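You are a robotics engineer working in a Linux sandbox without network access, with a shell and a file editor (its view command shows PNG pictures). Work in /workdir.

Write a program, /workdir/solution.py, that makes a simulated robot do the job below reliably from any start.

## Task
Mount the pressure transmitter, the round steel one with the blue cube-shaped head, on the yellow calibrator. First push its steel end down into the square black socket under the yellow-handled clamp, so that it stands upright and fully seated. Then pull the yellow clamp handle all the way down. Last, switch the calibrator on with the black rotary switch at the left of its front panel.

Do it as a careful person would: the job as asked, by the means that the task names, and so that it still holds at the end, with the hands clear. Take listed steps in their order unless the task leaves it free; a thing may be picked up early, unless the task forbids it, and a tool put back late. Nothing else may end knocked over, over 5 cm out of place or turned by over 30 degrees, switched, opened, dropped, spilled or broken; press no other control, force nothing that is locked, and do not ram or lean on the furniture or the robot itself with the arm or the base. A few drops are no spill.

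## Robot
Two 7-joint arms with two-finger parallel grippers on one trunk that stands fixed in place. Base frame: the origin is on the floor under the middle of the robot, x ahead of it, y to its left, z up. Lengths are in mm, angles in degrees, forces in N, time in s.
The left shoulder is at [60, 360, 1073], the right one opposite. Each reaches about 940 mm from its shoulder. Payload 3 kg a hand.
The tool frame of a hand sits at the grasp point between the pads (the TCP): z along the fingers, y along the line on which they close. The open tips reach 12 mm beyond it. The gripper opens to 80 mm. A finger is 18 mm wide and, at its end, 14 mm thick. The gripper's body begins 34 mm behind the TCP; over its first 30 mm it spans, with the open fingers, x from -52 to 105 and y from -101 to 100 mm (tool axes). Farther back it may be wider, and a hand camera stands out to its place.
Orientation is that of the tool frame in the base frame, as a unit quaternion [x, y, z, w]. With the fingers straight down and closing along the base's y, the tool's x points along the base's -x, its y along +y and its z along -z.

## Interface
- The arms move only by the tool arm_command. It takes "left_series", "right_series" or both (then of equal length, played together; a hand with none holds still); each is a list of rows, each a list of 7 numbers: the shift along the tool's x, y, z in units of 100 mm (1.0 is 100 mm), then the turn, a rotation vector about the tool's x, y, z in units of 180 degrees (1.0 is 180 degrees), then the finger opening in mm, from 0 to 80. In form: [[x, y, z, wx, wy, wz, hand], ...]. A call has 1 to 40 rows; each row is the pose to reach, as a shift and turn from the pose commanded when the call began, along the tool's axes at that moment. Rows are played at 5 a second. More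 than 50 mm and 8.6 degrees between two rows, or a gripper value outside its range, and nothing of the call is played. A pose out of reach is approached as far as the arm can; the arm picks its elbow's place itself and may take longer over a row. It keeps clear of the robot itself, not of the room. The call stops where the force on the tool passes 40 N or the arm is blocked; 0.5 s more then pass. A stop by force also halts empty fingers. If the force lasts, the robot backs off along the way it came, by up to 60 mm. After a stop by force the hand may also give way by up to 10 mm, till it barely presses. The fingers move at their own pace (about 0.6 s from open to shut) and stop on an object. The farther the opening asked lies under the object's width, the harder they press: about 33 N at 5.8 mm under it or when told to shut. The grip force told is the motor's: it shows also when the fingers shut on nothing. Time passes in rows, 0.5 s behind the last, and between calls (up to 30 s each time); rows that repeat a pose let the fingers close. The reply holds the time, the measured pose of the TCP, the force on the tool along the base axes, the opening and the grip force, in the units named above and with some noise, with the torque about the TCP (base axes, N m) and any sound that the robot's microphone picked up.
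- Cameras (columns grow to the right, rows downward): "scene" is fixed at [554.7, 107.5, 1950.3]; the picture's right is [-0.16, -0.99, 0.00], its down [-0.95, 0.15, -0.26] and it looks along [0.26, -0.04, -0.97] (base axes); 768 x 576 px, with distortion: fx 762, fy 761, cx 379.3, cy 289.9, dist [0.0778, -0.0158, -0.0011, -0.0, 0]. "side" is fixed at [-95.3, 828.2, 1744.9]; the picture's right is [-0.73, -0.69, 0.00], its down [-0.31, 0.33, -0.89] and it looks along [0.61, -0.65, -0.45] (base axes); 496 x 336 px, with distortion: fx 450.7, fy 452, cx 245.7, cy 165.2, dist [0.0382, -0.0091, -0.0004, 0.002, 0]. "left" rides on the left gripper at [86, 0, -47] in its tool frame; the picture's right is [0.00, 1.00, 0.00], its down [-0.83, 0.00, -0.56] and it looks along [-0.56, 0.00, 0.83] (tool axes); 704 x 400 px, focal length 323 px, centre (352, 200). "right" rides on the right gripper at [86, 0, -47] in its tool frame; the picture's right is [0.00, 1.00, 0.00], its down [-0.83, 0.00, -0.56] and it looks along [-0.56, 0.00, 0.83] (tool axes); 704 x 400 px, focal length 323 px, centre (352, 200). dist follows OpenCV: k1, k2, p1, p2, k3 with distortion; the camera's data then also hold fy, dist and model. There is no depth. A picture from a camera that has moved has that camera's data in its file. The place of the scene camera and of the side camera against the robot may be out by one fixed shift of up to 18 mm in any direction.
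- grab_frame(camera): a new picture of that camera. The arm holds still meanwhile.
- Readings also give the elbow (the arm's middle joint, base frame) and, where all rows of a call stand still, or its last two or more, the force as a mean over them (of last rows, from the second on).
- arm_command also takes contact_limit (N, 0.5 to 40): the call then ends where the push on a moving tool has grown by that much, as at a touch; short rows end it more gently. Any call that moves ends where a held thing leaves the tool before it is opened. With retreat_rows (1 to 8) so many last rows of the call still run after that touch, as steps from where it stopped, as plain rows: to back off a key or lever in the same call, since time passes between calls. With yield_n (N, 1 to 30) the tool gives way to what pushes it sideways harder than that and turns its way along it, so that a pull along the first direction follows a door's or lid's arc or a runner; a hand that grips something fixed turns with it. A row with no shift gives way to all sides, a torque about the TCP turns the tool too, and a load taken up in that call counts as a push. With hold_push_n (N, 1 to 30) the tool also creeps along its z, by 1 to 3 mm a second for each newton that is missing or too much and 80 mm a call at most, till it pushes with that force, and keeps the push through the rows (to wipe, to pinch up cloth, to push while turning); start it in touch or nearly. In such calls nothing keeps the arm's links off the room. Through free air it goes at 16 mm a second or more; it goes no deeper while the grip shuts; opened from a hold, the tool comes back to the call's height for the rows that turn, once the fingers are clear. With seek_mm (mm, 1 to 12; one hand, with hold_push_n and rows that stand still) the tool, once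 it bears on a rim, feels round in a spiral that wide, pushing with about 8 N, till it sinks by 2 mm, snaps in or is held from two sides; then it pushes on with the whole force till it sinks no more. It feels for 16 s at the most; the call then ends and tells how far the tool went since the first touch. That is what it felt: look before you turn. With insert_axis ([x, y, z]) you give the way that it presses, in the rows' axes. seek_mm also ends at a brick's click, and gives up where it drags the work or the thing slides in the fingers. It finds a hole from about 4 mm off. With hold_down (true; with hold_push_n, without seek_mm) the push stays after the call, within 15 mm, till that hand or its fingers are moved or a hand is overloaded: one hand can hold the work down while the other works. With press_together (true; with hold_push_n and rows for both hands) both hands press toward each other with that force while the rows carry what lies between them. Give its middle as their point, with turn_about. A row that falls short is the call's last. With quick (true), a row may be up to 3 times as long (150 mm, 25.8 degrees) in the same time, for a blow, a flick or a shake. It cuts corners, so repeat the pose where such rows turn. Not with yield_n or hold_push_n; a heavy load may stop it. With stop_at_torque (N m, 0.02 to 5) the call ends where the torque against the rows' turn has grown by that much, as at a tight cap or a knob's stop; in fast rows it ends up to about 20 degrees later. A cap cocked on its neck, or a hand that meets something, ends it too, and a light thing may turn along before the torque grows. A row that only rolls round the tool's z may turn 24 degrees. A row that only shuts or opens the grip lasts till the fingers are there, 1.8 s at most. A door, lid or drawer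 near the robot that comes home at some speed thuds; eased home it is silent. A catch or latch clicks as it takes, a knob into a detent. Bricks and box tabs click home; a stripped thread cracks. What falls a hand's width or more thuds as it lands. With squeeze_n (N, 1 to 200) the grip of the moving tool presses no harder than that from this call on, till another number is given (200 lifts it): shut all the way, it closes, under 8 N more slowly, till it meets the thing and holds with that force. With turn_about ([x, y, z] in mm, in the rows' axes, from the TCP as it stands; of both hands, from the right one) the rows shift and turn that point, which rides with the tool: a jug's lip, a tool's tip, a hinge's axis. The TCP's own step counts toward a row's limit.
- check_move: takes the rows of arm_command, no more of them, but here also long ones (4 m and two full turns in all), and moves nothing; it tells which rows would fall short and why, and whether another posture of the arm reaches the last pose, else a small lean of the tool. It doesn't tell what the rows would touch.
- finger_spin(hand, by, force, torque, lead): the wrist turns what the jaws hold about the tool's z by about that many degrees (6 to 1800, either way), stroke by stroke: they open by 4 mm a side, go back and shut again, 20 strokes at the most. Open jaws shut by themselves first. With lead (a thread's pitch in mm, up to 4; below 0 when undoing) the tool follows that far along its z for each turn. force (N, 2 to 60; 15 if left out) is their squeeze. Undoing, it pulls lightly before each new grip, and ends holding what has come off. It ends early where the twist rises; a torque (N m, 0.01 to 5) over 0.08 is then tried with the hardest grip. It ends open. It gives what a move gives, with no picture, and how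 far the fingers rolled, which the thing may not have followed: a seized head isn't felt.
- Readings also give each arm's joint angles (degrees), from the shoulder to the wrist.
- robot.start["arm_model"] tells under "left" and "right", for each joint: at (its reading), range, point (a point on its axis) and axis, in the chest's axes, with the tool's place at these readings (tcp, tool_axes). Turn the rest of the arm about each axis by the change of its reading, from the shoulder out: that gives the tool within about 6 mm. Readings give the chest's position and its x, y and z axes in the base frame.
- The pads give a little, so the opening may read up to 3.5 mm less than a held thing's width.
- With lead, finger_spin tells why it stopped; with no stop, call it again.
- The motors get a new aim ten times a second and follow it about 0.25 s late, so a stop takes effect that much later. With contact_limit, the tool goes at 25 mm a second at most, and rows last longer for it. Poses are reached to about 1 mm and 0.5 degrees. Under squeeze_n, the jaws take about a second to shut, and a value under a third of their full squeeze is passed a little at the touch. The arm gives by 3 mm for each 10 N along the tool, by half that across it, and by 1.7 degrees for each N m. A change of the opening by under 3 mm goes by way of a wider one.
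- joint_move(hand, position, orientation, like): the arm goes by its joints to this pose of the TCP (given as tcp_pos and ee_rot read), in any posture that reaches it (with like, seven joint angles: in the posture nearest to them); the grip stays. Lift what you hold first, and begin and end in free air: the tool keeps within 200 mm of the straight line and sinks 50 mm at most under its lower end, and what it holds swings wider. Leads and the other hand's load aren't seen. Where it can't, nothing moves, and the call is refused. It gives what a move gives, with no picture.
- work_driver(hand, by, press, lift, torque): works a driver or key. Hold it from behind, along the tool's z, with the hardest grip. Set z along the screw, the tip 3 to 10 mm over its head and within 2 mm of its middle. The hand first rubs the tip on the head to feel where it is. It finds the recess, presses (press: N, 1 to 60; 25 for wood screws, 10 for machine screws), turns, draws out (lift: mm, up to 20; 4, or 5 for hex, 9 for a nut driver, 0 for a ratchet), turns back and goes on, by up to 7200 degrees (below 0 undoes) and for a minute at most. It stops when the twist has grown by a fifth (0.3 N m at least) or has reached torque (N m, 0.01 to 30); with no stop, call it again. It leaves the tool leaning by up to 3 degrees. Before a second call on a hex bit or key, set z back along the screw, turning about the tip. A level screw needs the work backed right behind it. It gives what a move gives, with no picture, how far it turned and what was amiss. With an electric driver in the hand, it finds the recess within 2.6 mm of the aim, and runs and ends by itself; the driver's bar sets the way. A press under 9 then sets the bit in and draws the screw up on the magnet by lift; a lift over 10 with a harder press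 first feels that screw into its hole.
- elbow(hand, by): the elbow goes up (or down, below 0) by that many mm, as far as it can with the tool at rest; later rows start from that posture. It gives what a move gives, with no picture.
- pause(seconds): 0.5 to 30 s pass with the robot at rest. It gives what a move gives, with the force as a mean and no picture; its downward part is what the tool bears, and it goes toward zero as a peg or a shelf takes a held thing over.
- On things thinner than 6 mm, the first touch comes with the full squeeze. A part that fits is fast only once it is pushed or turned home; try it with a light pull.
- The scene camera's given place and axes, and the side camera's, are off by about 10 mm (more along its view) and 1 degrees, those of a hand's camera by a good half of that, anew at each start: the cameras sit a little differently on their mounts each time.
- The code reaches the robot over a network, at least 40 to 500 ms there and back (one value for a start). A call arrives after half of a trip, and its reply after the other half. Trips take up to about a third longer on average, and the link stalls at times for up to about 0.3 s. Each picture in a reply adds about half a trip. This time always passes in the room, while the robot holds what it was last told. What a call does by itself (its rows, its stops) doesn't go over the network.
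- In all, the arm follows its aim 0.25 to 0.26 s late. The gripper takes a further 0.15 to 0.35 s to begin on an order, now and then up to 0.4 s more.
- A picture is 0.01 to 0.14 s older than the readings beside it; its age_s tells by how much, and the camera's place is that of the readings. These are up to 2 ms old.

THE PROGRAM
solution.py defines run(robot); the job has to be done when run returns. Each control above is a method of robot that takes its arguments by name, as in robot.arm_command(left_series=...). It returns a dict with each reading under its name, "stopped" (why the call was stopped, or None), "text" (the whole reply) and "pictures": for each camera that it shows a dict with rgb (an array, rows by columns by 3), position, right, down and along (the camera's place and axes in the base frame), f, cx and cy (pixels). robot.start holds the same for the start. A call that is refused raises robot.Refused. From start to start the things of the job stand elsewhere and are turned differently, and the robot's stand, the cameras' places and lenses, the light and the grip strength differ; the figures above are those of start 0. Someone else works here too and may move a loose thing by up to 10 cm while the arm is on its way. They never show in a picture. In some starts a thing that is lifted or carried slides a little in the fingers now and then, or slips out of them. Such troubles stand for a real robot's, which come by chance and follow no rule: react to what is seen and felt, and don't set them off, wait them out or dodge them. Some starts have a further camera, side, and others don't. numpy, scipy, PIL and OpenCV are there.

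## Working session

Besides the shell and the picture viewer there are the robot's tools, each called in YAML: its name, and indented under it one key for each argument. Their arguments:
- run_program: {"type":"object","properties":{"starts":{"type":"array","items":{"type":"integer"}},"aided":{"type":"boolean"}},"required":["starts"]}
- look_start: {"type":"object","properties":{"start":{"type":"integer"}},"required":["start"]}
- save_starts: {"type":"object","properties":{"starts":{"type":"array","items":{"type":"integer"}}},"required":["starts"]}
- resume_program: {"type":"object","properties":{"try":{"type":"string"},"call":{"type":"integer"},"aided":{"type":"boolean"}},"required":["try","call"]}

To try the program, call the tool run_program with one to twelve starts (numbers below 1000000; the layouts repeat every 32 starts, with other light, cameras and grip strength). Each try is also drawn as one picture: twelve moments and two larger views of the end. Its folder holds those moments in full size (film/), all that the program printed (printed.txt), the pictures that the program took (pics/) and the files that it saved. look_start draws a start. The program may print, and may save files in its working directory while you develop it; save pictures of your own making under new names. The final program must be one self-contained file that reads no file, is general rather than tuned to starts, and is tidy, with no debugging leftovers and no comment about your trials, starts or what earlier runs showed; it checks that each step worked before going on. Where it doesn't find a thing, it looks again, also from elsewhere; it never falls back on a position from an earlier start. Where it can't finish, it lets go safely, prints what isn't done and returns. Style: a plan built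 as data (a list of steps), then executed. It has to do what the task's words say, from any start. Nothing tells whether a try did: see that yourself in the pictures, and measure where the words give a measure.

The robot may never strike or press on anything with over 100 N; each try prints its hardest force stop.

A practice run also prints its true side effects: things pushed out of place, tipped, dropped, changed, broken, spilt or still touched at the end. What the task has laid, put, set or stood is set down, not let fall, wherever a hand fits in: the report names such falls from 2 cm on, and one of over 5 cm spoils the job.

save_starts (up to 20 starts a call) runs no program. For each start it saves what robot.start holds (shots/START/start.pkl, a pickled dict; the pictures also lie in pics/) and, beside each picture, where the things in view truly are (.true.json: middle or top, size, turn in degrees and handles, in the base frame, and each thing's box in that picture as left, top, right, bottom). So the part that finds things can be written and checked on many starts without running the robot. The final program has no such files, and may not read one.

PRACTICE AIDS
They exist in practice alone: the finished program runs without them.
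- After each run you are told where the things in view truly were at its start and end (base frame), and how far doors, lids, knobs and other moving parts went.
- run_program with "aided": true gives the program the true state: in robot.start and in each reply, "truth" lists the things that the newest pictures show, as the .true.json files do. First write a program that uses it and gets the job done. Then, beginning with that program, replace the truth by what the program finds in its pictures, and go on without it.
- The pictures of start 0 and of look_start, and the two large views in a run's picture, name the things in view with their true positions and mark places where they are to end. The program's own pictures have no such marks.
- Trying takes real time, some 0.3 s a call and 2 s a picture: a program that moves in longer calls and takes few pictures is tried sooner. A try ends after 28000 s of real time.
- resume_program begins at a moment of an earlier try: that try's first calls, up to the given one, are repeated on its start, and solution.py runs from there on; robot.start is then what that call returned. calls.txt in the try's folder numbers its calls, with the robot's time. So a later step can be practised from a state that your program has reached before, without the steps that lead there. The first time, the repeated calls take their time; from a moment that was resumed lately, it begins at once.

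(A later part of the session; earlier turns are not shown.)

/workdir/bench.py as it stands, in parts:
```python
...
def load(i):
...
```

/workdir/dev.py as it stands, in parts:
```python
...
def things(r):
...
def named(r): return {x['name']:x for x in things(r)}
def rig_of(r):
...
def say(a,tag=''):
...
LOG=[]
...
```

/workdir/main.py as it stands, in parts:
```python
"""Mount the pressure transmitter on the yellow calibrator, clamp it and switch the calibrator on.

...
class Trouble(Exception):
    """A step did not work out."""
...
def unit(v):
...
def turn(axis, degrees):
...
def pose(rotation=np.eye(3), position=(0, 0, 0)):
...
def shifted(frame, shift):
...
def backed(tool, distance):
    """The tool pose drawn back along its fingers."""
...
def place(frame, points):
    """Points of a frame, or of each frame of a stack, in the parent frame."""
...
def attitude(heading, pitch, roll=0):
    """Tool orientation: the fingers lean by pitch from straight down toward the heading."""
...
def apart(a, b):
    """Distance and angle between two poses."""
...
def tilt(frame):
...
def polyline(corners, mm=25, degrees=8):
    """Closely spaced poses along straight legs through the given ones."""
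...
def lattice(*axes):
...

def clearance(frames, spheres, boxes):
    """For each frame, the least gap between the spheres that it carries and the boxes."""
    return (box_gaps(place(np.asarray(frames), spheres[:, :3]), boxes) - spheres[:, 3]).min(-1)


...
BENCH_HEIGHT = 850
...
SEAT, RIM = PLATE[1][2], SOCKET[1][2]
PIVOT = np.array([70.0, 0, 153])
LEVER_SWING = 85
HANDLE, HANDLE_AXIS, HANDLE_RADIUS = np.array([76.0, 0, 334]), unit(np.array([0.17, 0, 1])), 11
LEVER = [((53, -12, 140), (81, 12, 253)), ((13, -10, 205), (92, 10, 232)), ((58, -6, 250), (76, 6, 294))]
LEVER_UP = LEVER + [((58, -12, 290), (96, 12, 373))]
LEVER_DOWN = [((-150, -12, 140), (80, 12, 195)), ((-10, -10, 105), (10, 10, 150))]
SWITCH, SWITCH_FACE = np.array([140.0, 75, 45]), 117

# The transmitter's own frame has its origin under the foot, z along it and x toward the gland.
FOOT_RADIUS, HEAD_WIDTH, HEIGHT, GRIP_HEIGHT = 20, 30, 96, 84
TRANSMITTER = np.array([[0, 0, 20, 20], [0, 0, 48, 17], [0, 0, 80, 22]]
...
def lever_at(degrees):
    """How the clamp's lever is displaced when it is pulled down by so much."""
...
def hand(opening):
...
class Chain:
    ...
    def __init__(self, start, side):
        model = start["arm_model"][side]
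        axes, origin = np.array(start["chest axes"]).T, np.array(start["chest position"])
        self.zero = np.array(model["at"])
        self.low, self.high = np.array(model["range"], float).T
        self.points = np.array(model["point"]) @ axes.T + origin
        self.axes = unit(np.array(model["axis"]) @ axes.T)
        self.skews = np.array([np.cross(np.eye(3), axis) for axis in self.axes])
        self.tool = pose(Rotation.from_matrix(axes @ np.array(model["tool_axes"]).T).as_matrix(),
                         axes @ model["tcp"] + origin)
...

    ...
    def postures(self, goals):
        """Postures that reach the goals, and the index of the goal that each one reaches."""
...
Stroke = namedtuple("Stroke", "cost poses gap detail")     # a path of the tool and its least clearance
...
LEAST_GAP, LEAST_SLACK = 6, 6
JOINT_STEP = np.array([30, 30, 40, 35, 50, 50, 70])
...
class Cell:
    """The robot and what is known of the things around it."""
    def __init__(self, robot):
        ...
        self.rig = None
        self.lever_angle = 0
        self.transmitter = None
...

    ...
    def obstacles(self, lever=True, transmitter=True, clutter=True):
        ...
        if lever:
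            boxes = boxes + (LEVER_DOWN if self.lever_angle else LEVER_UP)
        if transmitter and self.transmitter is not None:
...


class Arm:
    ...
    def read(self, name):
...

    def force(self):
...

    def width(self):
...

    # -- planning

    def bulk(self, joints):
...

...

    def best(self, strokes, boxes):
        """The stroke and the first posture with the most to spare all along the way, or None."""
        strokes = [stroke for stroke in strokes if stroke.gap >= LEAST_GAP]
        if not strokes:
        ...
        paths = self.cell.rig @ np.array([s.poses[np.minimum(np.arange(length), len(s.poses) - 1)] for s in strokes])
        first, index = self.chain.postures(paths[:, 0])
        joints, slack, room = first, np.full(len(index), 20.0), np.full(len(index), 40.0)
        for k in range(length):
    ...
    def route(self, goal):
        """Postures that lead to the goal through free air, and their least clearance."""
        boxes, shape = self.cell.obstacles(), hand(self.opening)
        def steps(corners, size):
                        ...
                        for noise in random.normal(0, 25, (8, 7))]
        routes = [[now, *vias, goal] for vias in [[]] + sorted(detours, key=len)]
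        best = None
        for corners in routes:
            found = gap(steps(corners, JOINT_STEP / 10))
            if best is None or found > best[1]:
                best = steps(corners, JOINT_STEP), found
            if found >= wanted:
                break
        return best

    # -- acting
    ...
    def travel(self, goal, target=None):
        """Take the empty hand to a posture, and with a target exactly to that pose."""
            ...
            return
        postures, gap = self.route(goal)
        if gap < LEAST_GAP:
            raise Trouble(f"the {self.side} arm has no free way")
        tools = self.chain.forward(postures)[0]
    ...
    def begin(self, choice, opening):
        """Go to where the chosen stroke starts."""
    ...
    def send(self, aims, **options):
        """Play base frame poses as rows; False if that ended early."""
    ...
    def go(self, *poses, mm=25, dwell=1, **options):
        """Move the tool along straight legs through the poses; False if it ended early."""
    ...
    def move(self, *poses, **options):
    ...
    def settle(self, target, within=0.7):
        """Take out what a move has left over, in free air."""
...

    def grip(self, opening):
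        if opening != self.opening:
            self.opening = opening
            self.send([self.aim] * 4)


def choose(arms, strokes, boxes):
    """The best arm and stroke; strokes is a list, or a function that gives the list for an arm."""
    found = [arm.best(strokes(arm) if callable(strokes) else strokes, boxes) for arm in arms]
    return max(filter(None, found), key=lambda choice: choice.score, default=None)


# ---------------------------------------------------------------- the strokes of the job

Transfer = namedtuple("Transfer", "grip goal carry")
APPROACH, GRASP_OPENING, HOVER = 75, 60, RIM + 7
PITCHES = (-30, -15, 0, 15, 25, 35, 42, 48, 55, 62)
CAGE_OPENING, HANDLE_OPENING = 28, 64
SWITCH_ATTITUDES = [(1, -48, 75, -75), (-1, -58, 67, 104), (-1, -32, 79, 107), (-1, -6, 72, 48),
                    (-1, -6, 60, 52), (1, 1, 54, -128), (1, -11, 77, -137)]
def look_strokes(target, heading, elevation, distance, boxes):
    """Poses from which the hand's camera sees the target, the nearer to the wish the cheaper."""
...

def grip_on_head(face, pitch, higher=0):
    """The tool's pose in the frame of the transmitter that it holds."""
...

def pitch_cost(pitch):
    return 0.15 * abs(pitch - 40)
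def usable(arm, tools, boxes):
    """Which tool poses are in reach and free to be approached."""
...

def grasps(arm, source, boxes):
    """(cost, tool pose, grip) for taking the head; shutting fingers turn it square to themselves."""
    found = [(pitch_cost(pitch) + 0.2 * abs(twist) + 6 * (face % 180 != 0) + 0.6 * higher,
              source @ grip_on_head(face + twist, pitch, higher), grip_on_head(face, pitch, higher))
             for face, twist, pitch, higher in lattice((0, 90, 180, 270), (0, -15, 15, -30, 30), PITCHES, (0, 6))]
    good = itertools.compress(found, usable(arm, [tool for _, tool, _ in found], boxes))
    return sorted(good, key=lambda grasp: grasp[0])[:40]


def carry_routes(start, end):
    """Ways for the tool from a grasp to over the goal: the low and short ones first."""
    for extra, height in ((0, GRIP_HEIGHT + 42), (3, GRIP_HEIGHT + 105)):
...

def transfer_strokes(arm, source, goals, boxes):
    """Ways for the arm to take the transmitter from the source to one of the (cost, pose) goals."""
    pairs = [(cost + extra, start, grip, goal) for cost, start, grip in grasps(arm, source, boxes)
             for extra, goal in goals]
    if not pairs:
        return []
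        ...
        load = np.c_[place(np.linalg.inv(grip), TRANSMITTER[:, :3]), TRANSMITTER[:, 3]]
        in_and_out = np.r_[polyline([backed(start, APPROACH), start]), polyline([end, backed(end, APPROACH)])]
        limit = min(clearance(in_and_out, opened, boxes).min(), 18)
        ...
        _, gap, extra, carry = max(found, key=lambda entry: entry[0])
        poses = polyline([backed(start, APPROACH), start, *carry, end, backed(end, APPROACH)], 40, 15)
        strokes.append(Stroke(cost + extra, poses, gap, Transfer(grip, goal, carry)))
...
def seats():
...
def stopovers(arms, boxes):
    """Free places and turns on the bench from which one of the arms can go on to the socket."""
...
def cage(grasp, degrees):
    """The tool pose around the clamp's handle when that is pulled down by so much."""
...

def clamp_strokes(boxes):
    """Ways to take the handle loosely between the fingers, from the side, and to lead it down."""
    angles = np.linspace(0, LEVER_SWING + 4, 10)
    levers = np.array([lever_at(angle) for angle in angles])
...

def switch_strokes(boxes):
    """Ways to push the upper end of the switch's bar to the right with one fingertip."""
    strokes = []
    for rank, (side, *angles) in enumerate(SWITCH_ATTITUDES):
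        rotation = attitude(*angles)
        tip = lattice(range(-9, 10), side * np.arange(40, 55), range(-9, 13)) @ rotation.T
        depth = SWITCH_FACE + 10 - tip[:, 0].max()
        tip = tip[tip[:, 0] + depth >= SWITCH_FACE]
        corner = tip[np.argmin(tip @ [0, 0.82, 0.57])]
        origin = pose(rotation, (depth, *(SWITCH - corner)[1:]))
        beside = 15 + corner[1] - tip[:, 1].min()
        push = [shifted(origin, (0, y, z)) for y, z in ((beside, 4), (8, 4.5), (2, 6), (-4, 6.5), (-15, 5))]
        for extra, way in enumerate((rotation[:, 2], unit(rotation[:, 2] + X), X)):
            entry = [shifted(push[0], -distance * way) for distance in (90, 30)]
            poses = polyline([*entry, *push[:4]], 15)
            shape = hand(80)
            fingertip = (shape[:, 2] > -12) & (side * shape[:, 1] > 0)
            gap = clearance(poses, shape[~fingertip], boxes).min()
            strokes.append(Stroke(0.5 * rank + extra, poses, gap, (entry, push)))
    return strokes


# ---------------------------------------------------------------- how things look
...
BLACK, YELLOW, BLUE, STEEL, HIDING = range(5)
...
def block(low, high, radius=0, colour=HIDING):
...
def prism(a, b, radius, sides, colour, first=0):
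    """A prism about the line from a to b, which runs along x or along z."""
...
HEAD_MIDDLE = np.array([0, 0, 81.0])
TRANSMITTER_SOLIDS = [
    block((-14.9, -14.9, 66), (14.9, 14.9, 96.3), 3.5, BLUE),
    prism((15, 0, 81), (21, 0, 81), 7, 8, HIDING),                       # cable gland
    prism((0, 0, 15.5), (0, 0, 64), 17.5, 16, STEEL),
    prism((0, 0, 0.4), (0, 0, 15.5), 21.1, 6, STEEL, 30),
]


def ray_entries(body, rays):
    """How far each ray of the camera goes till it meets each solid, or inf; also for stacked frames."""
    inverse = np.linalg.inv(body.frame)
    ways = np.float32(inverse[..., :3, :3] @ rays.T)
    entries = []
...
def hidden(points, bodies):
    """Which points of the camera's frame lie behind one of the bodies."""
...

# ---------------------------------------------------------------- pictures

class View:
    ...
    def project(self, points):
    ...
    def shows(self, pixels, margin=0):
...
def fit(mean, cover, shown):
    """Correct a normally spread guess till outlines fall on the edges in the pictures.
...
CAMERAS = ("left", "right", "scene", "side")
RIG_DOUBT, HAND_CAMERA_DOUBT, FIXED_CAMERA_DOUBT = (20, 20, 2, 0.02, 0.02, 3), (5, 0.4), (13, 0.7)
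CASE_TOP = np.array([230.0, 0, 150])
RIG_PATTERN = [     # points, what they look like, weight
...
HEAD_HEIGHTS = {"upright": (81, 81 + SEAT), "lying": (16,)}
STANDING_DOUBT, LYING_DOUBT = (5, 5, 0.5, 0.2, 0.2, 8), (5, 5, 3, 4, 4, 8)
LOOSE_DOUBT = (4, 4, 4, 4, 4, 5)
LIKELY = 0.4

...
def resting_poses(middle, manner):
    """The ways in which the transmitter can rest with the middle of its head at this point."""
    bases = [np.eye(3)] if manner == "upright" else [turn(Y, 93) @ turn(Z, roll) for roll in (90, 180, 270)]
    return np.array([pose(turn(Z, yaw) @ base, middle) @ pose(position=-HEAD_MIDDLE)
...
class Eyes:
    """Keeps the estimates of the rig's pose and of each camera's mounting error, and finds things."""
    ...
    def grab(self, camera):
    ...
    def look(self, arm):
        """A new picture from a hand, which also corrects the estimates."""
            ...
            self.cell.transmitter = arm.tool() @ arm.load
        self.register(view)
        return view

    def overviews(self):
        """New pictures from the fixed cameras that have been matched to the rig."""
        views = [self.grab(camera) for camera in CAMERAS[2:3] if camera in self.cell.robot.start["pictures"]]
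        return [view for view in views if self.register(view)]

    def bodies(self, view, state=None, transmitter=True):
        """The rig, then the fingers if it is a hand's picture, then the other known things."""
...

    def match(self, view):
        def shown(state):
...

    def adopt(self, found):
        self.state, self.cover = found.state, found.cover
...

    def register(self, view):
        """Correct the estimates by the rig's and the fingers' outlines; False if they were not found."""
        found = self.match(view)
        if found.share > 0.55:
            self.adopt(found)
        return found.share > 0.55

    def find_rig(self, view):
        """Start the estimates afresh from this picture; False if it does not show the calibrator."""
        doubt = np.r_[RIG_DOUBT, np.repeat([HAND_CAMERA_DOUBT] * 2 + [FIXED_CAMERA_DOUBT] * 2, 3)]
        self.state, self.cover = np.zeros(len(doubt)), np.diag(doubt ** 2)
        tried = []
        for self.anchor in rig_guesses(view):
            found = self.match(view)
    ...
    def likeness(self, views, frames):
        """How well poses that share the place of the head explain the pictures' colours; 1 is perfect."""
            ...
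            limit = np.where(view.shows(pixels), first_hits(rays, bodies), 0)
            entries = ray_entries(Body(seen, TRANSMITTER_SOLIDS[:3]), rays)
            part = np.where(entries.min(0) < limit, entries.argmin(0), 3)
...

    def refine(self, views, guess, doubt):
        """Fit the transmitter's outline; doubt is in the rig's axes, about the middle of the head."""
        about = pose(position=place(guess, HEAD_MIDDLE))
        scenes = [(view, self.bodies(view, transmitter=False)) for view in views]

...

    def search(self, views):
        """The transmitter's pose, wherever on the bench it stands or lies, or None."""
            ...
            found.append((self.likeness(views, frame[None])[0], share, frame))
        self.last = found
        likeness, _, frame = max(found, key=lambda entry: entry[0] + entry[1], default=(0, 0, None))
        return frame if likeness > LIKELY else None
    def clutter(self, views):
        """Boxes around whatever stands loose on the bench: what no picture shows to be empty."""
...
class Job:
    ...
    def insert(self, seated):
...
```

View /workdir/work/a.png

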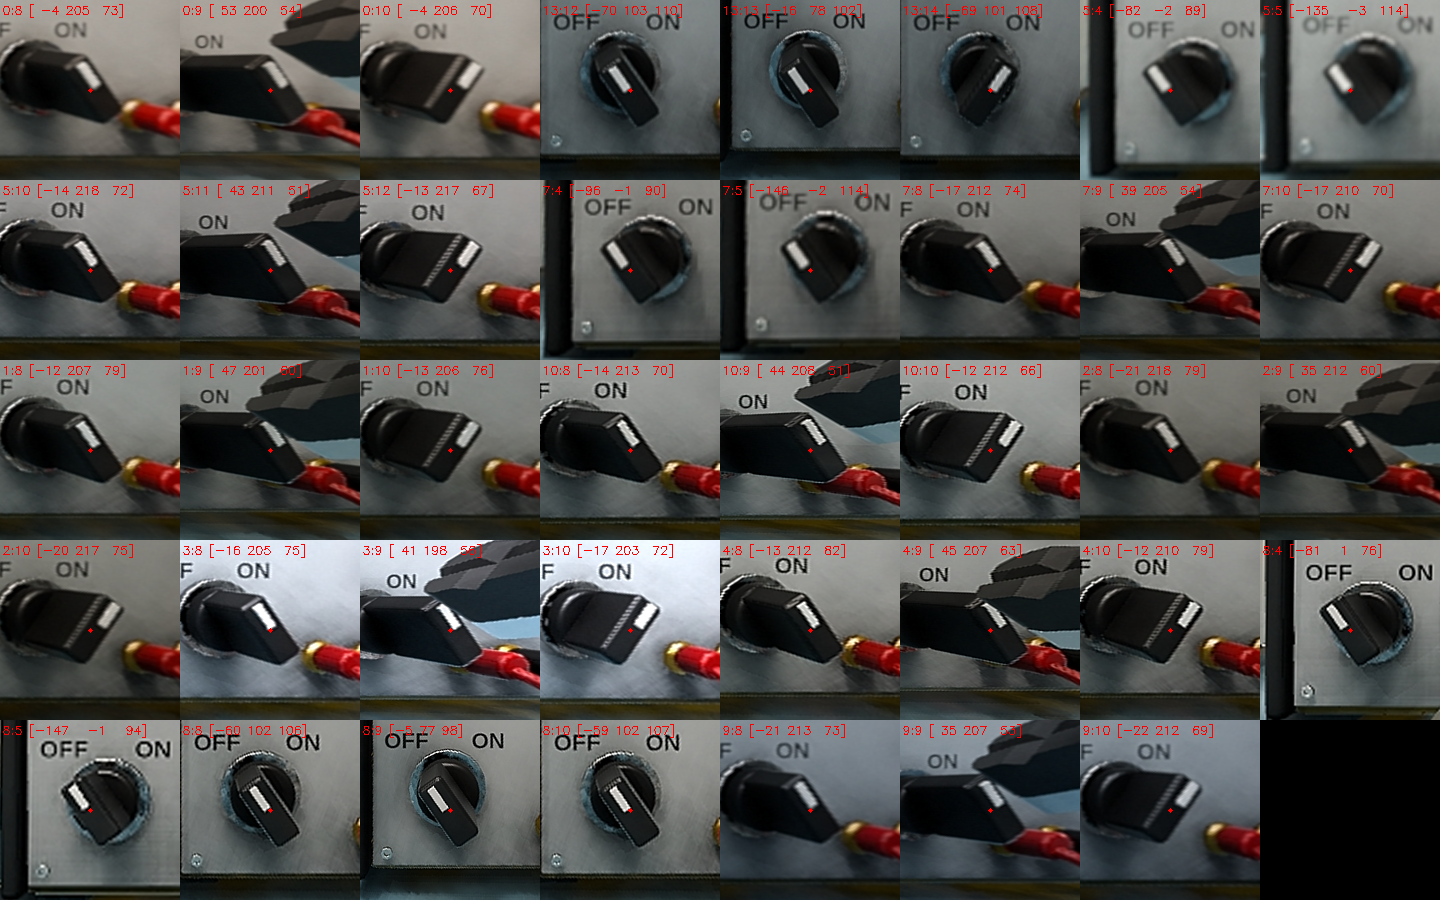

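```bash
cd /workdir; cp -r src work/src_old1; python - <<'E'
import re
p='src/a_geometry.py';s=open(p).read()
s=s.replace('''LEVER_UP = LEVER + [((58, -12, 290), (96, 12, 373))]
LEVER_DOWN = [((-150, -12, 140), (80, 12, 195)), ((-10, -10, 105), (10, 10, 150))]
SWITCH, SWITCH_FACE = np.array([140.0, 75, 45]), 117
''','''HANDLE_BOX = ((58, -12, 290), (96, 12, 373))
SWITCH, SWITCH_FACE = np.array([140.0, 75, 45]), 115
''')
s=s.replace('''def clearance(frames''','''def bounds(frame, box):
    """The upright box around a box of another frame."""
    corners = place(frame, lattice(*zip(*box)))
    return corners.min(0), corners.max(0)


def clearance(frames''')
s=s.replace("FOOT_RADIUS, HEAD_WIDTH, HEIGHT, GRIP_HEIGHT = 20, 30, 96, 84","HEAD_WIDTH, GRIP_HEIGHT = 30, 84")
open(p,'w').write(s)

p='src/b_motion.py';s=open(p).read()
s=s.replace("boxes = boxes + (LEVER_DOWN if self.lever_angle else LEVER_UP)","boxes = boxes + [bounds(lever_at(self.lever_angle), box) for box in [*LEVER, HANDLE_BOX]]")
s=s.replace('''    def best(self, strokes, boxes):
        """The stroke and the first posture with the most to spare all along the way, or None."""
''','''    def best(self, strokes, boxes, from_here=False):
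        """The stroke and the first posture with the most to spare all along the way, or None."""
''')
s=s.replace('''        first, index = self.chain.postures(paths[:, 0])
''','''        here = np.tile(self.read("joint angles"), (len(paths), 1)), np.arange(len(paths))
        first, index = here if from_here else self.chain.postures(paths[:, 0])
''')
s=s.replace('''        """Postures that lead to the goal through free air, and their least clearance."""''','''        """Postures that lead to the goal through free air, or None."""''')
s=s.replace('''        routes = [[now, *vias, goal] for vias in [[]] + sorted(detours, key=len)]
        best = None
        for corners in routes:
            found = gap(steps(corners, JOINT_STEP / 10))
            if best is None or found > best[1]:
                best = steps(corners, JOINT_STEP), found
            if found >= wanted:
                break
        return best
''','''        best, widest = None, min(gap(now[None]) - 2, LEAST_GAP)
        for vias in [[]] + sorted(detours, key=len):
            found = gap(steps([now, *vias, goal], JOINT_STEP / 10))
            if found > widest:
                best, widest = steps([now, *vias, goal], JOINT_STEP), found
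                if found >= wanted:
                    break
        return best
''')
s=s.replace('''        postures, gap = self.route(goal)
        if gap < LEAST_GAP:
''','''        postures = self.route(goal)
        if postures is None:
''')
s=s.replace('''    def grip(self, opening):
        if opening != self.opening:
            self.opening = opening
            self.send([self.aim] * 4)


def choose(arms, strokes, boxes):
    """The best arm and stroke; strokes is a list, or a function that gives the list for an arm."""
    found = [arm.best(strokes(arm) if callable(strokes) else strokes, boxes) for arm in arms]
    return max(filter(None, found), key=lambda choice: choice.score, default=None)
''','''    def grip(self, opening):
        if opening != self.opening:
            self.opening = opening
            self.send([self.aim] * 4)

    def retreat(self):
        """Draw the open hand out from among the things by the freest straight way."""
        now, boxes, shape = self.tool(), self.cell.obstacles(), hand(self.opening)
        ways = unit(lattice((0, 1), (0, 1), (0, 1))[1:] @ [-X, Z, -now[:3, 2]])
        paths = [polyline([now, shifted(now, 90 * way)], 10) for way in ways]
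        gaps = np.minimum([clearance(path, shape, boxes) for path in paths], 40)
        if gaps[0, 0] < 40:
            self.go(paths[np.argmax(gaps.mean(1) + 3 * gaps.min(1))][-1], contact_limit=10)
''')
a=s.index('def grip_on_head');b=s.index('def pitch_cost')
s=s[:a]+'''def grip_on_head(face, pitch, higher=0, shallower=0):
    """The tool's pose in the frame of the transmitter that it holds."""
    return backed(pose(attitude(face, pitch), (0, 0, GRIP_HEIGHT + higher)), shallower)


'''+s[b:]
a=s.index('def grasps(');b=s.index('def carry_routes')
s=s[:a]+'''def grasps(arm, source, boxes):
    """(cost, tool pose, grip) for taking the head; shutting fingers turn it square to themselves."""
    options = STANDING_GRASPS if tilt(source) < 30 else LYING_GRASPS
    found = [(pitch_cost(pitch) + 0.2 * abs(twist) + 6 * (face % 180 != 0) + 0.6 * sum(depth),
              source @ grip_on_head(face + twist, pitch, *depth), grip_on_head(face, pitch, *depth))
             for face, twist, pitch, *depth in options]
    good = itertools.compress(found, usable(arm, [tool for _, tool, _ in found], boxes))
    return sorted(good, key=lambda grasp: grasp[0])[:40]


'''+s[b:]
s=s.replace('''CAGE_OPENING, HANDLE_OPENING''','''STANDING_GRASPS = lattice(range(0, 360, 90), (0, -15, 15, -30, 30), PITCHES, (0, 6), (0,))
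LYING_GRASPS = lattice(range(0, 360, 90), (0, -15, 15), (-105, -90, -75, -60, -45, 40, 48, 55, 62), (-2,), (6, 9, 12))
CAGE_OPENING, HANDLE_OPENING''',1)
s=s.replace('''def transfer_strokes(arm, source, goals, boxes):
    """Ways for the arm to take the transmitter from the source to one of the (cost, pose) goals."""
    pairs = [(cost + extra, start, grip, goal) for cost, start, grip in grasps(arm, source, boxes)
             for extra, goal in goals]
''','''def transfer_strokes(arm, goals, boxes):
    """Ways for the arm to take the transmitter, or to go on with it, to one of the (cost, pose) goals."""
    if arm.load is None:
        approach, starts = APPROACH, grasps(arm, arm.cell.transmitter, boxes)
    else:
        approach, starts = 0, [(0, arm.tool(), np.linalg.inv(arm.load))]
    pairs = [(cost + extra, start, grip, goal) for cost, start, grip in starts for extra, goal in goals]
''')
s=s.replace("polyline([backed(start, APPROACH), start])","polyline([backed(start, approach), start])").replace("polyline([backed(start, APPROACH), start, *carry","polyline([backed(start, approach), start, *carry")
s=s.replace('''def clamp_strokes(boxes):''','''def clamp_strokes(start, boxes):''').replace("np.linspace(0, LEVER_SWING + 4, 10)","np.linspace(start, LEVER_SWING + 4, 10)")
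a=s.index('def switch_strokes')
s=s[:a]+'''def switch_strokes(boxes):
    """Ways to push the upper end of the switch's bar to the right with one fingertip."""
    strokes = []
    shape = hand(80)
    for rank, (side, *angles) in enumerate(SWITCH_ATTITUDES):
        rotation = attitude(*angles)
        tip = lattice(range(-9, 10), side * np.arange(40, 55), range(-9, 13)) @ rotation.T
        depth = SWITCH_FACE + SWITCH_OVERLAP - tip[:, 0].max()
        tip = tip[tip[:, 0] + depth >= SWITCH_FACE + 2]
        corner = tip[np.argmin(tip @ [0, 0.82, 0.57])]
        origin = pose(rotation, (depth, *(SWITCH - corner)[1:]))
        beside = 15 + corner[1] - tip[:, 1].min()
        push = [shifted(origin, (0, y, z)) for y, z in ((beside, 4), (8, 4.5), (2, 6), (-6, 6))]
        out = shifted(push[2], -(SWITCH_OVERLAP + 8) * X)
        fingertip = (shape[:, 2] > -12) & (side * shape[:, 1] > 0)
        for extra, way in enumerate((rotation[:, 2], unit(rotation[:, 2] + X), X)):
            entry = [shifted(push[0], -distance * way) for distance in (90, 30)]
            poses = polyline([*entry, *push, push[2], out, entry[0]], 15)
            gap = clearance(poses, shape[~fingertip], boxes).min()
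            strokes.append(Stroke(0.5 * rank + extra, poses, gap, (entry, push, out)))
    return strokes
'''
s=s.replace("SWITCH_ATTITUDES = [","SWITCH_OVERLAP = 12\nSWITCH_ATTITUDES = [",1)
open(p,'w').write(s)

p='src/c_sight.py';s=open(p).read()
a=s.index('TRANSMITTER_SOLIDS = [');b=s.index('def ray_entries')
s=s[:a]+'''TRANSMITTER_SOLIDS = [
    block((-14.9, -14.9, 66), (14.9, 14.9, 96.3), 3.5, BLUE),
    prism((15, 0, 81), (21, 0, 81), 7, 8, HIDING),                       # cable gland
    prism((0, 0, 23), (0, 0, 55), 17.6, 16, STEEL),                      # label
    prism((0, 0, 55), (0, 0, 64), 17.4, 16, STEEL),
    prism((0, 0, 16), (0, 0, 23), 17.4, 16, STEEL),
    prism((0, 0, 0), (0, 0, 14), 21.1, 6, STEEL, 30),                    # hexagonal foot
]
TRANSMITTER_CORE = [*TRANSMITTER_SOLIDS[:2], prism((0, 0, 0), (0, 0, 64), 17.5, 8, STEEL)]


'''+s[b:]
open(p,'w').write(s)

p='src/d_eyes.py';s=open(p).read()
s=s.replace('''STANDING_DOUBT, LYING_DOUBT = (5, 5, 0.5, 0.2, 0.2, 8), (5, 5, 3, 4, 4, 8)
LOOSE_DOUBT = (4, 4, 4, 4, 4, 5)
''','''STANDING_DOUBT, LYING_DOUBT = (5, 5, 1, 0.2, 0.2, 8), (5, 5, 3, 4, 4, 8)
HELD_DOUBT = (4, 1.5, 4, 0.7, 5, 5)
''')
s=s.replace("for roll in (90, 180, 270)]","for roll in range(0, 360, 90)]")
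s=s.replace('''CASE_TOP =''','''DRIFT = np.r_[0.2, 0.2, 0.2, 0, 0, 0.03, np.repeat([(0.1, 0.03)] * 4, 3)]
CASE_TOP =''',1)
a=s.index('    def overviews');b=s.index('    def bodies')
s=s[:a]+'''    def overviews(self):
        """A new picture from the camera overhead, if the rig can be made out in it."""
        view = self.grab("scene")
        return [view] if self.register(view) else []

'''+s[b:]
a=s.index('    def match');b=s.index('    def adopt')
s=s[:a]+'''    def match(self, view, k=0):
        """Fit the estimates to the outline of the view's k-th body."""
        def shown(state):
            bodies = self.bodies(view, state)
            return [(view, bodies.pop(k), bodies)]

        return fit(self.state, self.cover, shown)

'''+s[b:]
a=s.index('    def register');b=s.index('    def find_rig')
s=s[:a]+'''    def register(self, view):
        """Correct the estimates by the fingers' outline and then the rig's; False if that was not found."""
        self.cover = self.cover + np.diag(DRIFT ** 2)
        for k in (1, 0) if view.fingers else (0,):
            found = self.match(view, k)
            if found.share > 0.55:
                self.adopt(found)
        return found.share > 0.55

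    def is_sure(self):
        return self.cell.rig is not None and np.trace(self.cover[:3, :3]) < 3 ** 2

'''+s[b:]
s=s.replace("TRANSMITTER_SOLIDS[:3]","TRANSMITTER_CORE")
s=s.replace('''    def refine(self, views, guess, doubt):
        """Fit the transmitter's outline; doubt is in the rig's axes, about the middle of the head."""
        about = pose(position=place(guess, HEAD_MIDDLE))
''','''    def refine(self, views, guess, doubt, axes=np.eye(3)):
        """Fit the transmitter's outline; the doubt is along and about these axes, through its head."""
        about = pose(axes, place(guess, HEAD_MIDDLE))
''')
s=s.replace('''    def search(self, views):''','''    def follow(self, view, guess):
        """The pose of the transmitter if it rests near the guess, else None."""
        frame, _ = self.refine([view], guess, STANDING_DOUBT if tilt(guess) < 30 else LYING_DOUBT)
        return frame if self.likeness([view], frame[None])[0] > LIKELY else None

    def held(self, view, tool, guess):
        """The pose of the transmitter between the fingers, where it can slide and swing, or None."""
        across = tool[:3, 1]
        forward = unit(np.cross(across, guess[:3, 2]))
        frame, _ = self.refine([view], guess, HELD_DOUBT, np.c_[forward, across, np.cross(forward, across)])
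        return frame if self.likeness([view], frame[None])[0] > LIKELY else None

    def search(self, views):''')
s=s.replace("        self.last = found\n","")
s+='''
    # -- the clamp and the switch

    def dial(self, view, frames, stripe, beside, image):
        """For each frame of the rig, how far a stripe in plain sight outshines both of its sides."""
        rig, *others = self.bodies(view)
        frames = rig.frame @ frames
        middles = place(frames, stripe.mean(0, keepdims=True))[:, 0]
        sides = np.maximum(*[view.spot(frames, stripe + sign * beside, image) for sign in (1, -1)])
        in_sight = view.shows(view.project(middles)) & ~hidden(middles, others[:1])
        return (view.spot(frames, stripe, image) - sides) * in_sight

    def lever_angle(self, view):
        """How far the clamp's handle is pulled down, or None if the picture does not show it."""
        angles = np.arange(-2, LEVER_SWING + 8, 0.5)
        stripe = HANDLE + lattice(range(-28, 29, 4)) * HANDLE_AXIS
        stripe = np.r_[stripe - 6 * X, stripe + 6 * X]
        scores = self.dial(view, np.array([lever_at(angle) for angle in angles]), stripe, 22 * X, view.masks[YELLOW])
        return float(np.median(angles[scores > scores.max() - 0.1])) if scores.max() > 0.4 else None

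    def switch_angle(self, view):
        """How far the switch's white mark leans to the right, or None if the picture does not show it."""
        trials = lattice(range(-45, 46, 5), range(-2, 3), range(-2, 3))
        frames = np.array([pose(turn(X, angle), (SWITCH_FACE, SWITCH[1] + y, SWITCH[2] + z)) for angle, y, z in trials])
        scores = self.dial(view, frames, lattice((0,), (0,), range(3, 11)), 3 * Y, view.light)
        return trials[np.argmax(scores), 0] if scores.max() > 0.2 else None
'''
open(p,'w').write(s)
E
cat > src/e_job.py <<'E'


# ---------------------------------------------------------------- the job

REST_POSTURES = [np.array([swing, -35, 0, 105, 0, 105, 0], float) for swing in (-15, 0, -35, 15)]
RIG_MIDDLE = np.array([10.0, 20, 40])
SEARCH_SPOTS = np.array([(-120, 20, 40), (-60, -250, 40), (-120, 300, 40), (60, -130, 40), (60, 150, 40)], float)
VIEWPOINTS = [(-20, 30, 300), (15, 30, 300), (-40, 45, 380), (35, 45, 380)]     # swing, elevation, distance
CLAMPED, SWITCHED_ON = LEVER_SWING - 4, 20


class Job:
    def __init__(self, robot):
        self.robot = robot
        self.cell = Cell(robot)
        self.eyes = Eyes(self.cell)
        self.arm = None         # the arm at work

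    # -- arms and viewpoints

    def other_arm(self):
        return next(arm for arm in self.cell.arms if arm is not self.arm)

    def rest(self, arm):
        """Put an arm out of the way."""
        for posture in REST_POSTURES:
            if arm.route(posture) is not None:
                return arm.travel(posture)
        raise Trouble(f"the {arm.side} arm has no free way back")

    def look_at(self, target, swing, elevation=55, distance=400):
        """Take a picture of the target with the working hand, from about its shoulder's side."""
        way = target - place(np.linalg.inv(self.cell.rig), self.arm.chain.shoulder)
        heading = np.clip(np.degrees(np.arctan2(way[1], way[0])), -40, 20) + swing
        boxes = self.cell.obstacles()
        choice = self.arm.best(look_strokes(target, heading, elevation, distance, boxes), boxes)
        if choice is not None:
            self.arm.begin(choice, 80)
        return self.eyes.look(self.arm)

    def views_of(self, target):
        """Pictures from where the hand is, and then from one viewpoint after the other."""
        yield self.eyes.look(self.arm)
        for viewpoint in VIEWPOINTS:
            yield self.look_at(target, *viewpoint)

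    def measure(self, gauge, target):
        """The first answer that the gauge gives from pictures of the target."""
        for answer in map(gauge, self.views_of(target)):
            if answer is not None:
                return answer
        raise Trouble("no picture shows whether it worked")

    def employ(self, arm):
        """Put this arm to work and the other at rest, and match its camera to the rig."""
        self.arm = arm
        self.rest(self.other_arm())
        for swing in (25, -25):
            self.look_at(RIG_MIDDLE, swing)

    def choose(self, strokes, **obstacles):
        """The best of strokes(arm, boxes); the arm at work is kept unless the other does clearly better."""
        def best(arm):
            boxes = self.cell.obstacles(**obstacles)
            return arm.best(strokes(arm, boxes), boxes, from_here=arm.load is not None)

        choice = best(self.arm)
        if self.arm.load is None and (choice is None or choice.score < 24):
            self.rest(self.arm)
            rival = best(self.other_arm())
            if rival and (choice is None or rival.score > choice.score + 5):
                self.employ(rival.arm)
                return best(rival.arm)
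        return choice

    # -- the calibrator

    def first_views(self):
        """Pictures from every camera: as things stand, then with the hands moved apart and raised."""
        cameras = [camera for camera in CAMERAS[::-1] if camera in self.robot.start["pictures"]]
        yield self.eyes.grab("scene")
        for shift, heading in itertools.product((0, 120), (0, 35, -35)):
            for arm, side in zip(self.cell.arms, (1, -1)):
                spot = arm.chain.shoulder + (330, side * shift, 0)
                tool = pose(attitude(heading, 10), (*spot[:2], LOOKOUT_HEIGHT))
                arm.send(polyline([arm.aim, tool])[1:])
            yield from map(self.eyes.grab, cameras)

    def find_calibrator(self):
        if not any(map(self.eyes.find_rig, self.first_views())):
            raise Trouble("no picture shows the calibrator")
        self.employ(min(self.cell.arms, key=lambda arm: np.linalg.norm(arm.chain.shoulder - self.cell.rig[:3, 3])))

    def knows_calibrator(self):
        return self.eyes.is_sure()

    # -- the transmitter

    def survey(self):
        """Find the transmitter and the other loose things."""
        views = self.eyes.overviews()
        rough = self.cell.transmitter = self.eyes.search(views)
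        for spot in ([] if rough is None else [rough[:3, 3] + 40 * Z]) + list(SEARCH_SPOTS):
            self.cell.transmitter = None
            views = views[-3:] + [self.look_at(spot, swing) for swing in (25, -25)]
            self.cell.transmitter = self.eyes.search(views)
            if self.cell.transmitter is not None:
                self.cell.clutter = self.eyes.clutter(views)
                return
            views += self.eyes.overviews()
        raise Trouble("no picture shows the transmitter")

    def plan_transfer(self):
        """A way to the socket, or else to a place on the bench from which there is one."""
        choice = self.choose(lambda arm, boxes: transfer_strokes(arm, seats(), boxes), transmitter=False)
        if choice is None:
            goals = stopovers(self.cell.arms, self.cell.obstacles(transmitter=False))
            choice = self.choose(lambda arm, boxes: transfer_strokes(arm, goals, boxes), transmitter=False)
        if choice is None:
            raise Trouble("no hand has a way with the transmitter")
        return choice

    def mount(self):
        if self.cell.transmitter is None:
            self.survey()
            if self.is_seated():
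                return
        choice = self.plan_transfer()
        self.pick_up(choice)
        self.deliver(choice.stroke.detail)

    def pick_up(self, choice):
        """Close in on the head, looking at each stage whether it is still there, and grasp it."""
        arm, planned = self.arm, self.cell.transmitter
        grasp = backed(choice.stroke.poses[0], -APPROACH)
        arm.begin(choice, GRASP_OPENING)
        for distance in (35, 0):
            seen = self.cell.transmitter = self.eyes.follow(self.eyes.look(arm), self.cell.transmitter)
            shift = None if seen is None else place(seen, HEAD_MIDDLE) - place(planned, HEAD_MIDDLE)
            if seen is None or np.linalg.norm(shift) > 7 or apart(seen, planned)[1] > 15:
                raise Trouble("the transmitter is no longer where it was")
            arm.move(backed(shifted(grasp, shift), distance), mm=5, contact_limit=5)
        arm.settle(shifted(grasp, shift), 1.5)
        arm.grip(0)
        if not HEAD_WIDTH - 4 < arm.width() < HEAD_WIDTH + 18:
            raise Trouble("the fingers did not get hold of the transmitter's head")
        arm.load = np.linalg.inv(choice.stroke.detail.grip)
        self.check_load()

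    def check_load(self):
        """See how the transmitter sits in the hand now."""
        arm = self.arm
        view = self.eyes.look(arm)
        seen = self.eyes.held(view, arm.tool(), self.cell.transmitter) if arm.holds() else None
        if seen is None:
            raise Trouble("the transmitter is not in the hand as it should be")
        self.cell.transmitter, arm.load = seen, np.linalg.inv(arm.tool()) @ seen

    def deliver(self, transfer):
        """Carry the transmitter to its goal and stand it there, following how it shifts in the hand."""
        arm, way = self.arm, transfer.carry
        for _ in range(16):
            if way:
                arm.move(way[0], mm=15)
                way = way[1:]
            else:
                over = shifted(transfer.goal, (HOVER - transfer.goal[2, 3]) * Z)
                if apart(self.cell.transmitter, over)[0] > 1 or tilt(self.cell.transmitter) > 1.2:
                    target = over @ np.linalg.inv(arm.load)
                    arm.move(target, mm=5, contact_limit=5)
                    arm.settle(target)
                elif self.lower(transfer.goal):
                    return self.release()
            self.check_load()
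            distance, angle = apart(np.linalg.inv(arm.load), transfer.grip)
            if distance > 5 or angle > 6:
                transfer = self.plan_transfer().stroke.detail
                way = transfer.carry
        raise Trouble("the transmitter could not be stood in its place")

    def lower(self, goal):
        """Push the transmitter down onto the goal; False, and lifted again, if it stayed above it."""
        arm, start, level = self.arm, self.arm.tool(), goal[2, 3]
        if not arm.go(arm.lowered_to(level + 8), mm=3, contact_limit=4) and arm.holds() and level == SEAT:
            arm.send([arm.aim] * 2, hold_push_n=10, seek_mm=5, insert_axis=(-arm.tool()[2, :3]).tolist())
        arm.go(arm.lowered_to(level - 8), mm=2, contact_limit=10)
        self.check_load()
        if self.cell.transmitter[2, 3] < level + 4:
            return True
        arm.move(start, mm=5)
        return False

    def release(self):
        arm = self.arm
        arm.load = None
        arm.grip(GRASP_OPENING)
        arm.move(backed(arm.tool(), APPROACH), mm=15)
        left = self.cell.transmitter
        standing = pose(turn(Z, np.degrees(np.arctan2(left[1, 0], left[0, 0]))), left[:3, 3])
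        self.cell.transmitter = self.eyes.follow(self.eyes.look(arm), standing)

    def is_seated(self):
        frame = self.cell.transmitter
        return frame is not None and tilt(frame) < 4 and np.all(np.abs(frame[:3, 3] - SEAT * Z) < (8, 4, 4))

    # -- the clamp

    def pull_clamp(self):
        start = self.cell.lever_angle
        choice = self.choose(lambda arm, boxes: clamp_strokes(start, boxes), lever=False)
        if choice is None:
            raise Trouble("no hand reaches the clamp's handle")
        arm, grasp = self.arm, choice.stroke.detail
        arm.begin(choice, HANDLE_OPENING)
        self.eyes.look(arm)
        arm.move(cage(grasp, start), mm=5, contact_limit=6)
        arm.grip(CAGE_OPENING)
        slowly_from = max(LEVER_SWING - 6, start)
        if arm.go(*[cage(grasp, angle) for angle in np.linspace(start, slowly_from, 28)], dwell=2):
            arm.go(*[cage(grasp, angle) for angle in np.linspace(slowly_from, LEVER_SWING + 6, 36)], contact_limit=10)
        arm.grip(HANDLE_OPENING)
        arm.move(backed(arm.tool(), 90), mm=15)

    def is_clamped(self):
        self.cell.lever_angle = max(self.measure(self.eyes.lever_angle, PIVOT - 70 * X), 0)
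        return self.cell.lever_angle > CLAMPED

    # -- the switch

    def switch_on(self):
        choice = self.choose(lambda arm, boxes: switch_strokes(boxes))
        if choice is None:
            raise Trouble("no hand reaches the switch")
        arm = self.arm
        (far, near), push, out = choice.stroke.detail
        arm.begin(choice, 80)
        self.eyes.look(arm)
        arm.move(near, mm=15)
        self.eyes.look(arm)
        arm.settle(near)
        arm.move(push[0], mm=5, contact_limit=6)
        arm.settle(push[0])
        arm.sounds = ""
        for nudge in polyline(push, 1.2)[1:]:
            if not arm.go(nudge) or "click" in arm.sounds or np.linalg.norm(arm.force()) > 16:
                break
        arm.move(shifted(arm.tool(), 1.5 * Y), shifted(arm.tool(), 1.5 * Y - (SWITCH_OVERLAP + 8) * X), mm=4)
        arm.move(out, far, mm=12)

    def is_on(self):
        return self.measure(self.eyes.switch_angle, SWITCH) > SWITCHED_ON

    # -- the end

    def step_back(self):
        self.look_at(RIG_MIDDLE + 50 * Z, *VIEWPOINTS[0])

    def all_holds(self):
        seat = self.cell.transmitter
        self.cell.transmitter = self.measure(lambda view: self.eyes.follow(view, seat), seat[:3, 3] + 60 * Z)
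        return self.is_seated() and self.is_clamped() and self.is_on()

    def withdraw(self):
        self.rest(self.arm)

    def hands_clear(self):
        boxes = self.cell.obstacles()
        return all(clearance([arm.tool()], hand(arm.opening), boxes)[0] > 50 for arm in self.cell.arms)

    def let_go(self):
        """After a mishap: set down what the hand holds, open it and draw it back."""
        arm = self.arm
        if arm is None:
            return
        if arm.holds():
            arm.go(arm.lowered_to(-30), mm=3, contact_limit=6)
        arm.load = None
        arm.grip(max(arm.opening, HANDLE_OPENING))
        arm.retreat()
        if not self.is_seated():
            self.cell.transmitter = None


Step = namedtuple("Step", "name act check tries")

PLAN = [
    Step("find the calibrator", Job.find_calibrator, Job.knows_calibrator, 3),
    Step("seat the transmitter in the socket", Job.mount, Job.is_seated, 10),
    Step("pull the clamp handle down", Job.pull_clamp, Job.is_clamped, 3),
    Step("switch the calibrator on", Job.switch_on, Job.is_on, 4),
    Step("see that everything holds", Job.step_back, Job.all_holds, 2),
    Step("take the hands away", Job.withdraw, Job.hands_clear, 2),
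]


def carry_out(job, step):
    """Try a step till its check passes; False if it never does."""
    for _ in range(step.tries):
        try:
            step.act(job)
            if step.check(job):
                return True
        except Trouble as trouble:
            print(f"{step.name}: {trouble}")
            job.let_go()
    return False


def run(robot):
    job = Job(robot)
    for number, step in enumerate(PLAN):
        if not carry_out(job, step):
            print("Not done:", "; ".join(left.name for left in PLAN[number:]))
            return
    print("Done: the transmitter is seated and clamped, and the calibrator is on.")
E
python - <<'E'
p='/workdir/src/b_motion.py';s=open(p).read()
s=s.replace('''    # -- planning
''','''    def holds(self):
        return self.load is not None and self.width() > HEAD_WIDTH - 6

    def lowered_to(self, level):
        """The tool pose, straight down from here, at which the load's foot is at this level."""
        return shifted(self.tool(), (level - (self.tool() @ self.load)[2, 3]) * Z)

    # -- planning
''',1)
open(p,'w').write(s)
p='/workdir/src/e_job.py';s=open(p).read()
s=s.replace("RIG_MIDDLE = ","LOOKOUT_HEIGHT = BENCH_HEIGHT + 540\nRIG_MIDDLE = ",1)
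open(p,'w').write(s)
E
cat > solution.py <<'E'
import sys,traceback; sys.path.insert(0,'/workdir')
from devrun import run
E
cat > devrun.py <<'E'
import sys,time,traceback; sys.path.insert(0,'/workdir')
from dev import *
import main
S={}
def chain(n=5,skip=('send','go','move','grab','look','view','note2','grab2','<listcomp>','carry_out','run')):
    f=sys._getframe(2);o=[]
    while f and f.f_code.co_name!='carry_out':
        if f.f_code.co_name not in skip: o.append(f.f_code.co_name)
        f=f.f_back
    return o[:n]
note=Arm.note
def note2(a,reply):
    ok=note(a,reply);n=chain()
    if a.cell.rig is not None and ('travel' not in n or not ok): say(a,a.side[0]+' '+'<'.join(n[:2]))
    return ok
Arm.note=note2
def grab2(e,camera):
    r=e.cell.robot.grab_frame(camera=camera);c=e.cell
    LOG.append((chain()[0],camera,{k:v for k,v in c.reading.items() if k not in('pictures','arm_model')},r,dict(lever=c.lever_angle,load=[a.load for a in c.arms],chain=chain())));S['last']=r
    return e.view(camera,r)
Eyes.grab=grab2
def truth_item():
    if 'truth' not in S['last']: return None
    t=named(S['last']).get('pressure transmitter')
    return t
def report(name):
    f=getattr(Eyes,name)
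    def g(e,*a,**k):
        t0=time.process_time();out=f(e,*a,**k);o=f'   [{len(LOG)-1}] {name} ';r=S['last'];T=named(r) if 'truth' in r else {}
        if name in('follow','held','search'):
            t=T.get('pressure transmitter')
            if out is None: o+='NONE'
            else: o+=f'{out[:3,3]} tilt {tilt(out):.1f} yaw {np.degrees(np.arctan2(out[1,0],out[0,0])):.0f}'
            if t:
                c=place(np.linalg.inv(e.cell.rig),t['centre']);o+=f" | true centre {c} tilt {t['tilt']} yaw {(t['yaw']-90-np.degrees(np.arctan2(e.cell.rig[1,0],e.cell.rig[0,0]))+180)%360-180:.0f}"
                if out is not None: o+=f' ERR {place(out,48*Z)-c}'
        elif name=='register':
            o+=str(out)+' '+a[0].camera
            if 'F' in S: d=np.linalg.inv(S['F'])@e.cell.rig;o+=f' rig err {d[:3,3]} {np.degrees(d[1,0]):.2f}'
        elif name=='clutter': o+=str([np.r_[b[0][:2],b[1]].round().astype(int).tolist() for b in out])
        else: o+=f"{out} true {T.get('transmitter clamp' if name=='lever_angle' else 'calibrator power switch',{}).get('now')}"
        print(o);return out
    setattr(Eyes,name,g)
for n in('follow','held','search','register','clutter','lever_angle','switch_angle'): report(n)
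choose=Job.choose
def choose2(j,*a,**k):
    c=choose(j,*a,**k);print('   choose',chain()[0],c and (c.arm.side,round(c.score,1),round(float(c.stroke.gap),1),round(float(c.stroke.cost),1)));return c
Job.choose=choose2
def run(robot):
    if 'truth' in robot.start: S['F']=rig_of(robot.start)
    try: main.run(robot)
    except Exception: print(traceback.format_exc())
    finally: pickle.dump(LOG,open('log.pkl','wb'));print('END'+' '*1500)
E
python -c "
import pickle,json,glob
L=pickle.load(open(glob.glob('/workdir/runs/013_start4/log.pkl')[0],'rb'))
from dev import *
for t in things(L[-1][3]): print(t)
import devrun
"
```

```text
{'name': 'pressure transmitter', 'centre': [758.0, 234.0, 910.0], 'size': [40.0, 40.0, 96.0], 'yaw': 135.0, 'tilt': 0, 'foot_top_z': [862.0, 958.0]}
{'name': 'transmitter port', 'top': [757.0, 233.0, 862.0], 'size': [41.0, 49.0], 'yaw': -45.0}
{'name': 'transmitter clamp', 'centre': [738.0, 214.0, 1011.0], 'handles': [[679.0, 155.0, 1025.0]], 'moves': 'turns', 'axis': [-0.71, 0.71, 0.0], 'pivot': [806.0, 283.0, 1003.0], 'now': 0.0, 'shut_open': [0.0, 85.0]}
{'name': 'loop calibrator power switch', 'centre': [795.0, 377.0, 895.0], 'handles': [[791.0, 373.0, 895.0]], 'moves': 'turns', 'axis': [0.71, 0.71, 0.0], 'pivot': [803.0, 385.0, 895.0], 'now': 70.0, 'shut_open': [0.0, 70.0]}
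{'name': 'register run button', 'centre': [685.0, 494.0, 900.0], 'handles': [[681.0, 490.0, 900.0]], 'moves': 'slides', 'axis': [0.71, 0.71, 0.0], 'now': -0.0, 'shut_open': [0.0, 4.0]}
{'name': 'transmitter clamp head', 'centre': [757.0, 233.0, 979.0], 'moves': 'slides', 'axis': [0.0, 0.0, 1.0], 'now': 4.0, 'shut_open': [0.0, 9.0]}
{'name': 'register drive spindle', 'centre': [567.0, 482.0, 884.0], 'moves': 'slides', 'axis': [-0.71, -0.71, 0.0], 'now': 0.0, 'shut_open': [-1.0, 17.0]}
{'name': 'register clamp head', 'centre': [547.0, 504.0, 1020.0], 'moves': 'slides', 'axis': [0.7, 0.7, 0.09], 'now': -0.0, 'shut_open': [0.0, 9.0]}
{'name': 'register clamp', 'centre': [573.0, 530.0, 1050.0], 'handles': [[577.0, 534.0, 1134.0]], 'moves': 'turns', 'axis': [-0.71, 0.71, 0.0], 'pivot': [573.0, 530.0, 953.0], 'now': 85.0, 'shut_open': [0.0, 85.0]}
{'name': 'meter register', 'centre': [487.0, 303.0, 873.0], 'size': [100.0, 36.0, 46.0], 'yaw': -51.0, 'tilt': 0, 'foot_top_z': [850.0, 896.0]}
{'name': 'loop pressure dial', 'centre': [895.0, 275.0, 900.0], 'handles': [[892.0, 272.0, 900.0]], 'moves': 'turns', 'axis': [0.71, 0.71, 0.0], 'pivot': [904.0, 284.0, 900.0], 'now': -0.0, 'shut_open': [0.0, 180.0]}
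{'name': 'register test rig power switch', 'centre': [561.0, 611.0, 895.0], 'handles': [[557.0, 607.0, 895.0]], 'moves': 'turns', 'axis': [0.71, 0.71, 0.0], 'pivot': [569.0, 619.0, 895.0], 'now': -0.0, 'shut_open': [0.0, 70.0]}
{'name': 'meter register', 'centre': [383.0, 411.0, 873.0], 'size': [100.0, 36.0, 46.0], 'yaw': -39.0, 'tilt': 0, 'foot_top_z': [850.0, 896.0]}
{'name': 'data logger', 'centre': [769.0, 23.0, 890.0], 'size': [44.0, 24.0, 80.0], 'yaw': -50.0, 'tilt': 0, 'foot_top_z': [850.0, 930.0]}
{'name': 'gas card drawer', 'centre': [895.0, 117.0, 708.0], 'handles': [[721.0, -57.0, 750.0]], 'moves': 'slides', 'axis': [-0.71, -0.71, 0.0], 'now': 0.0, 'shut_open': [0.0, 420.0]}
```

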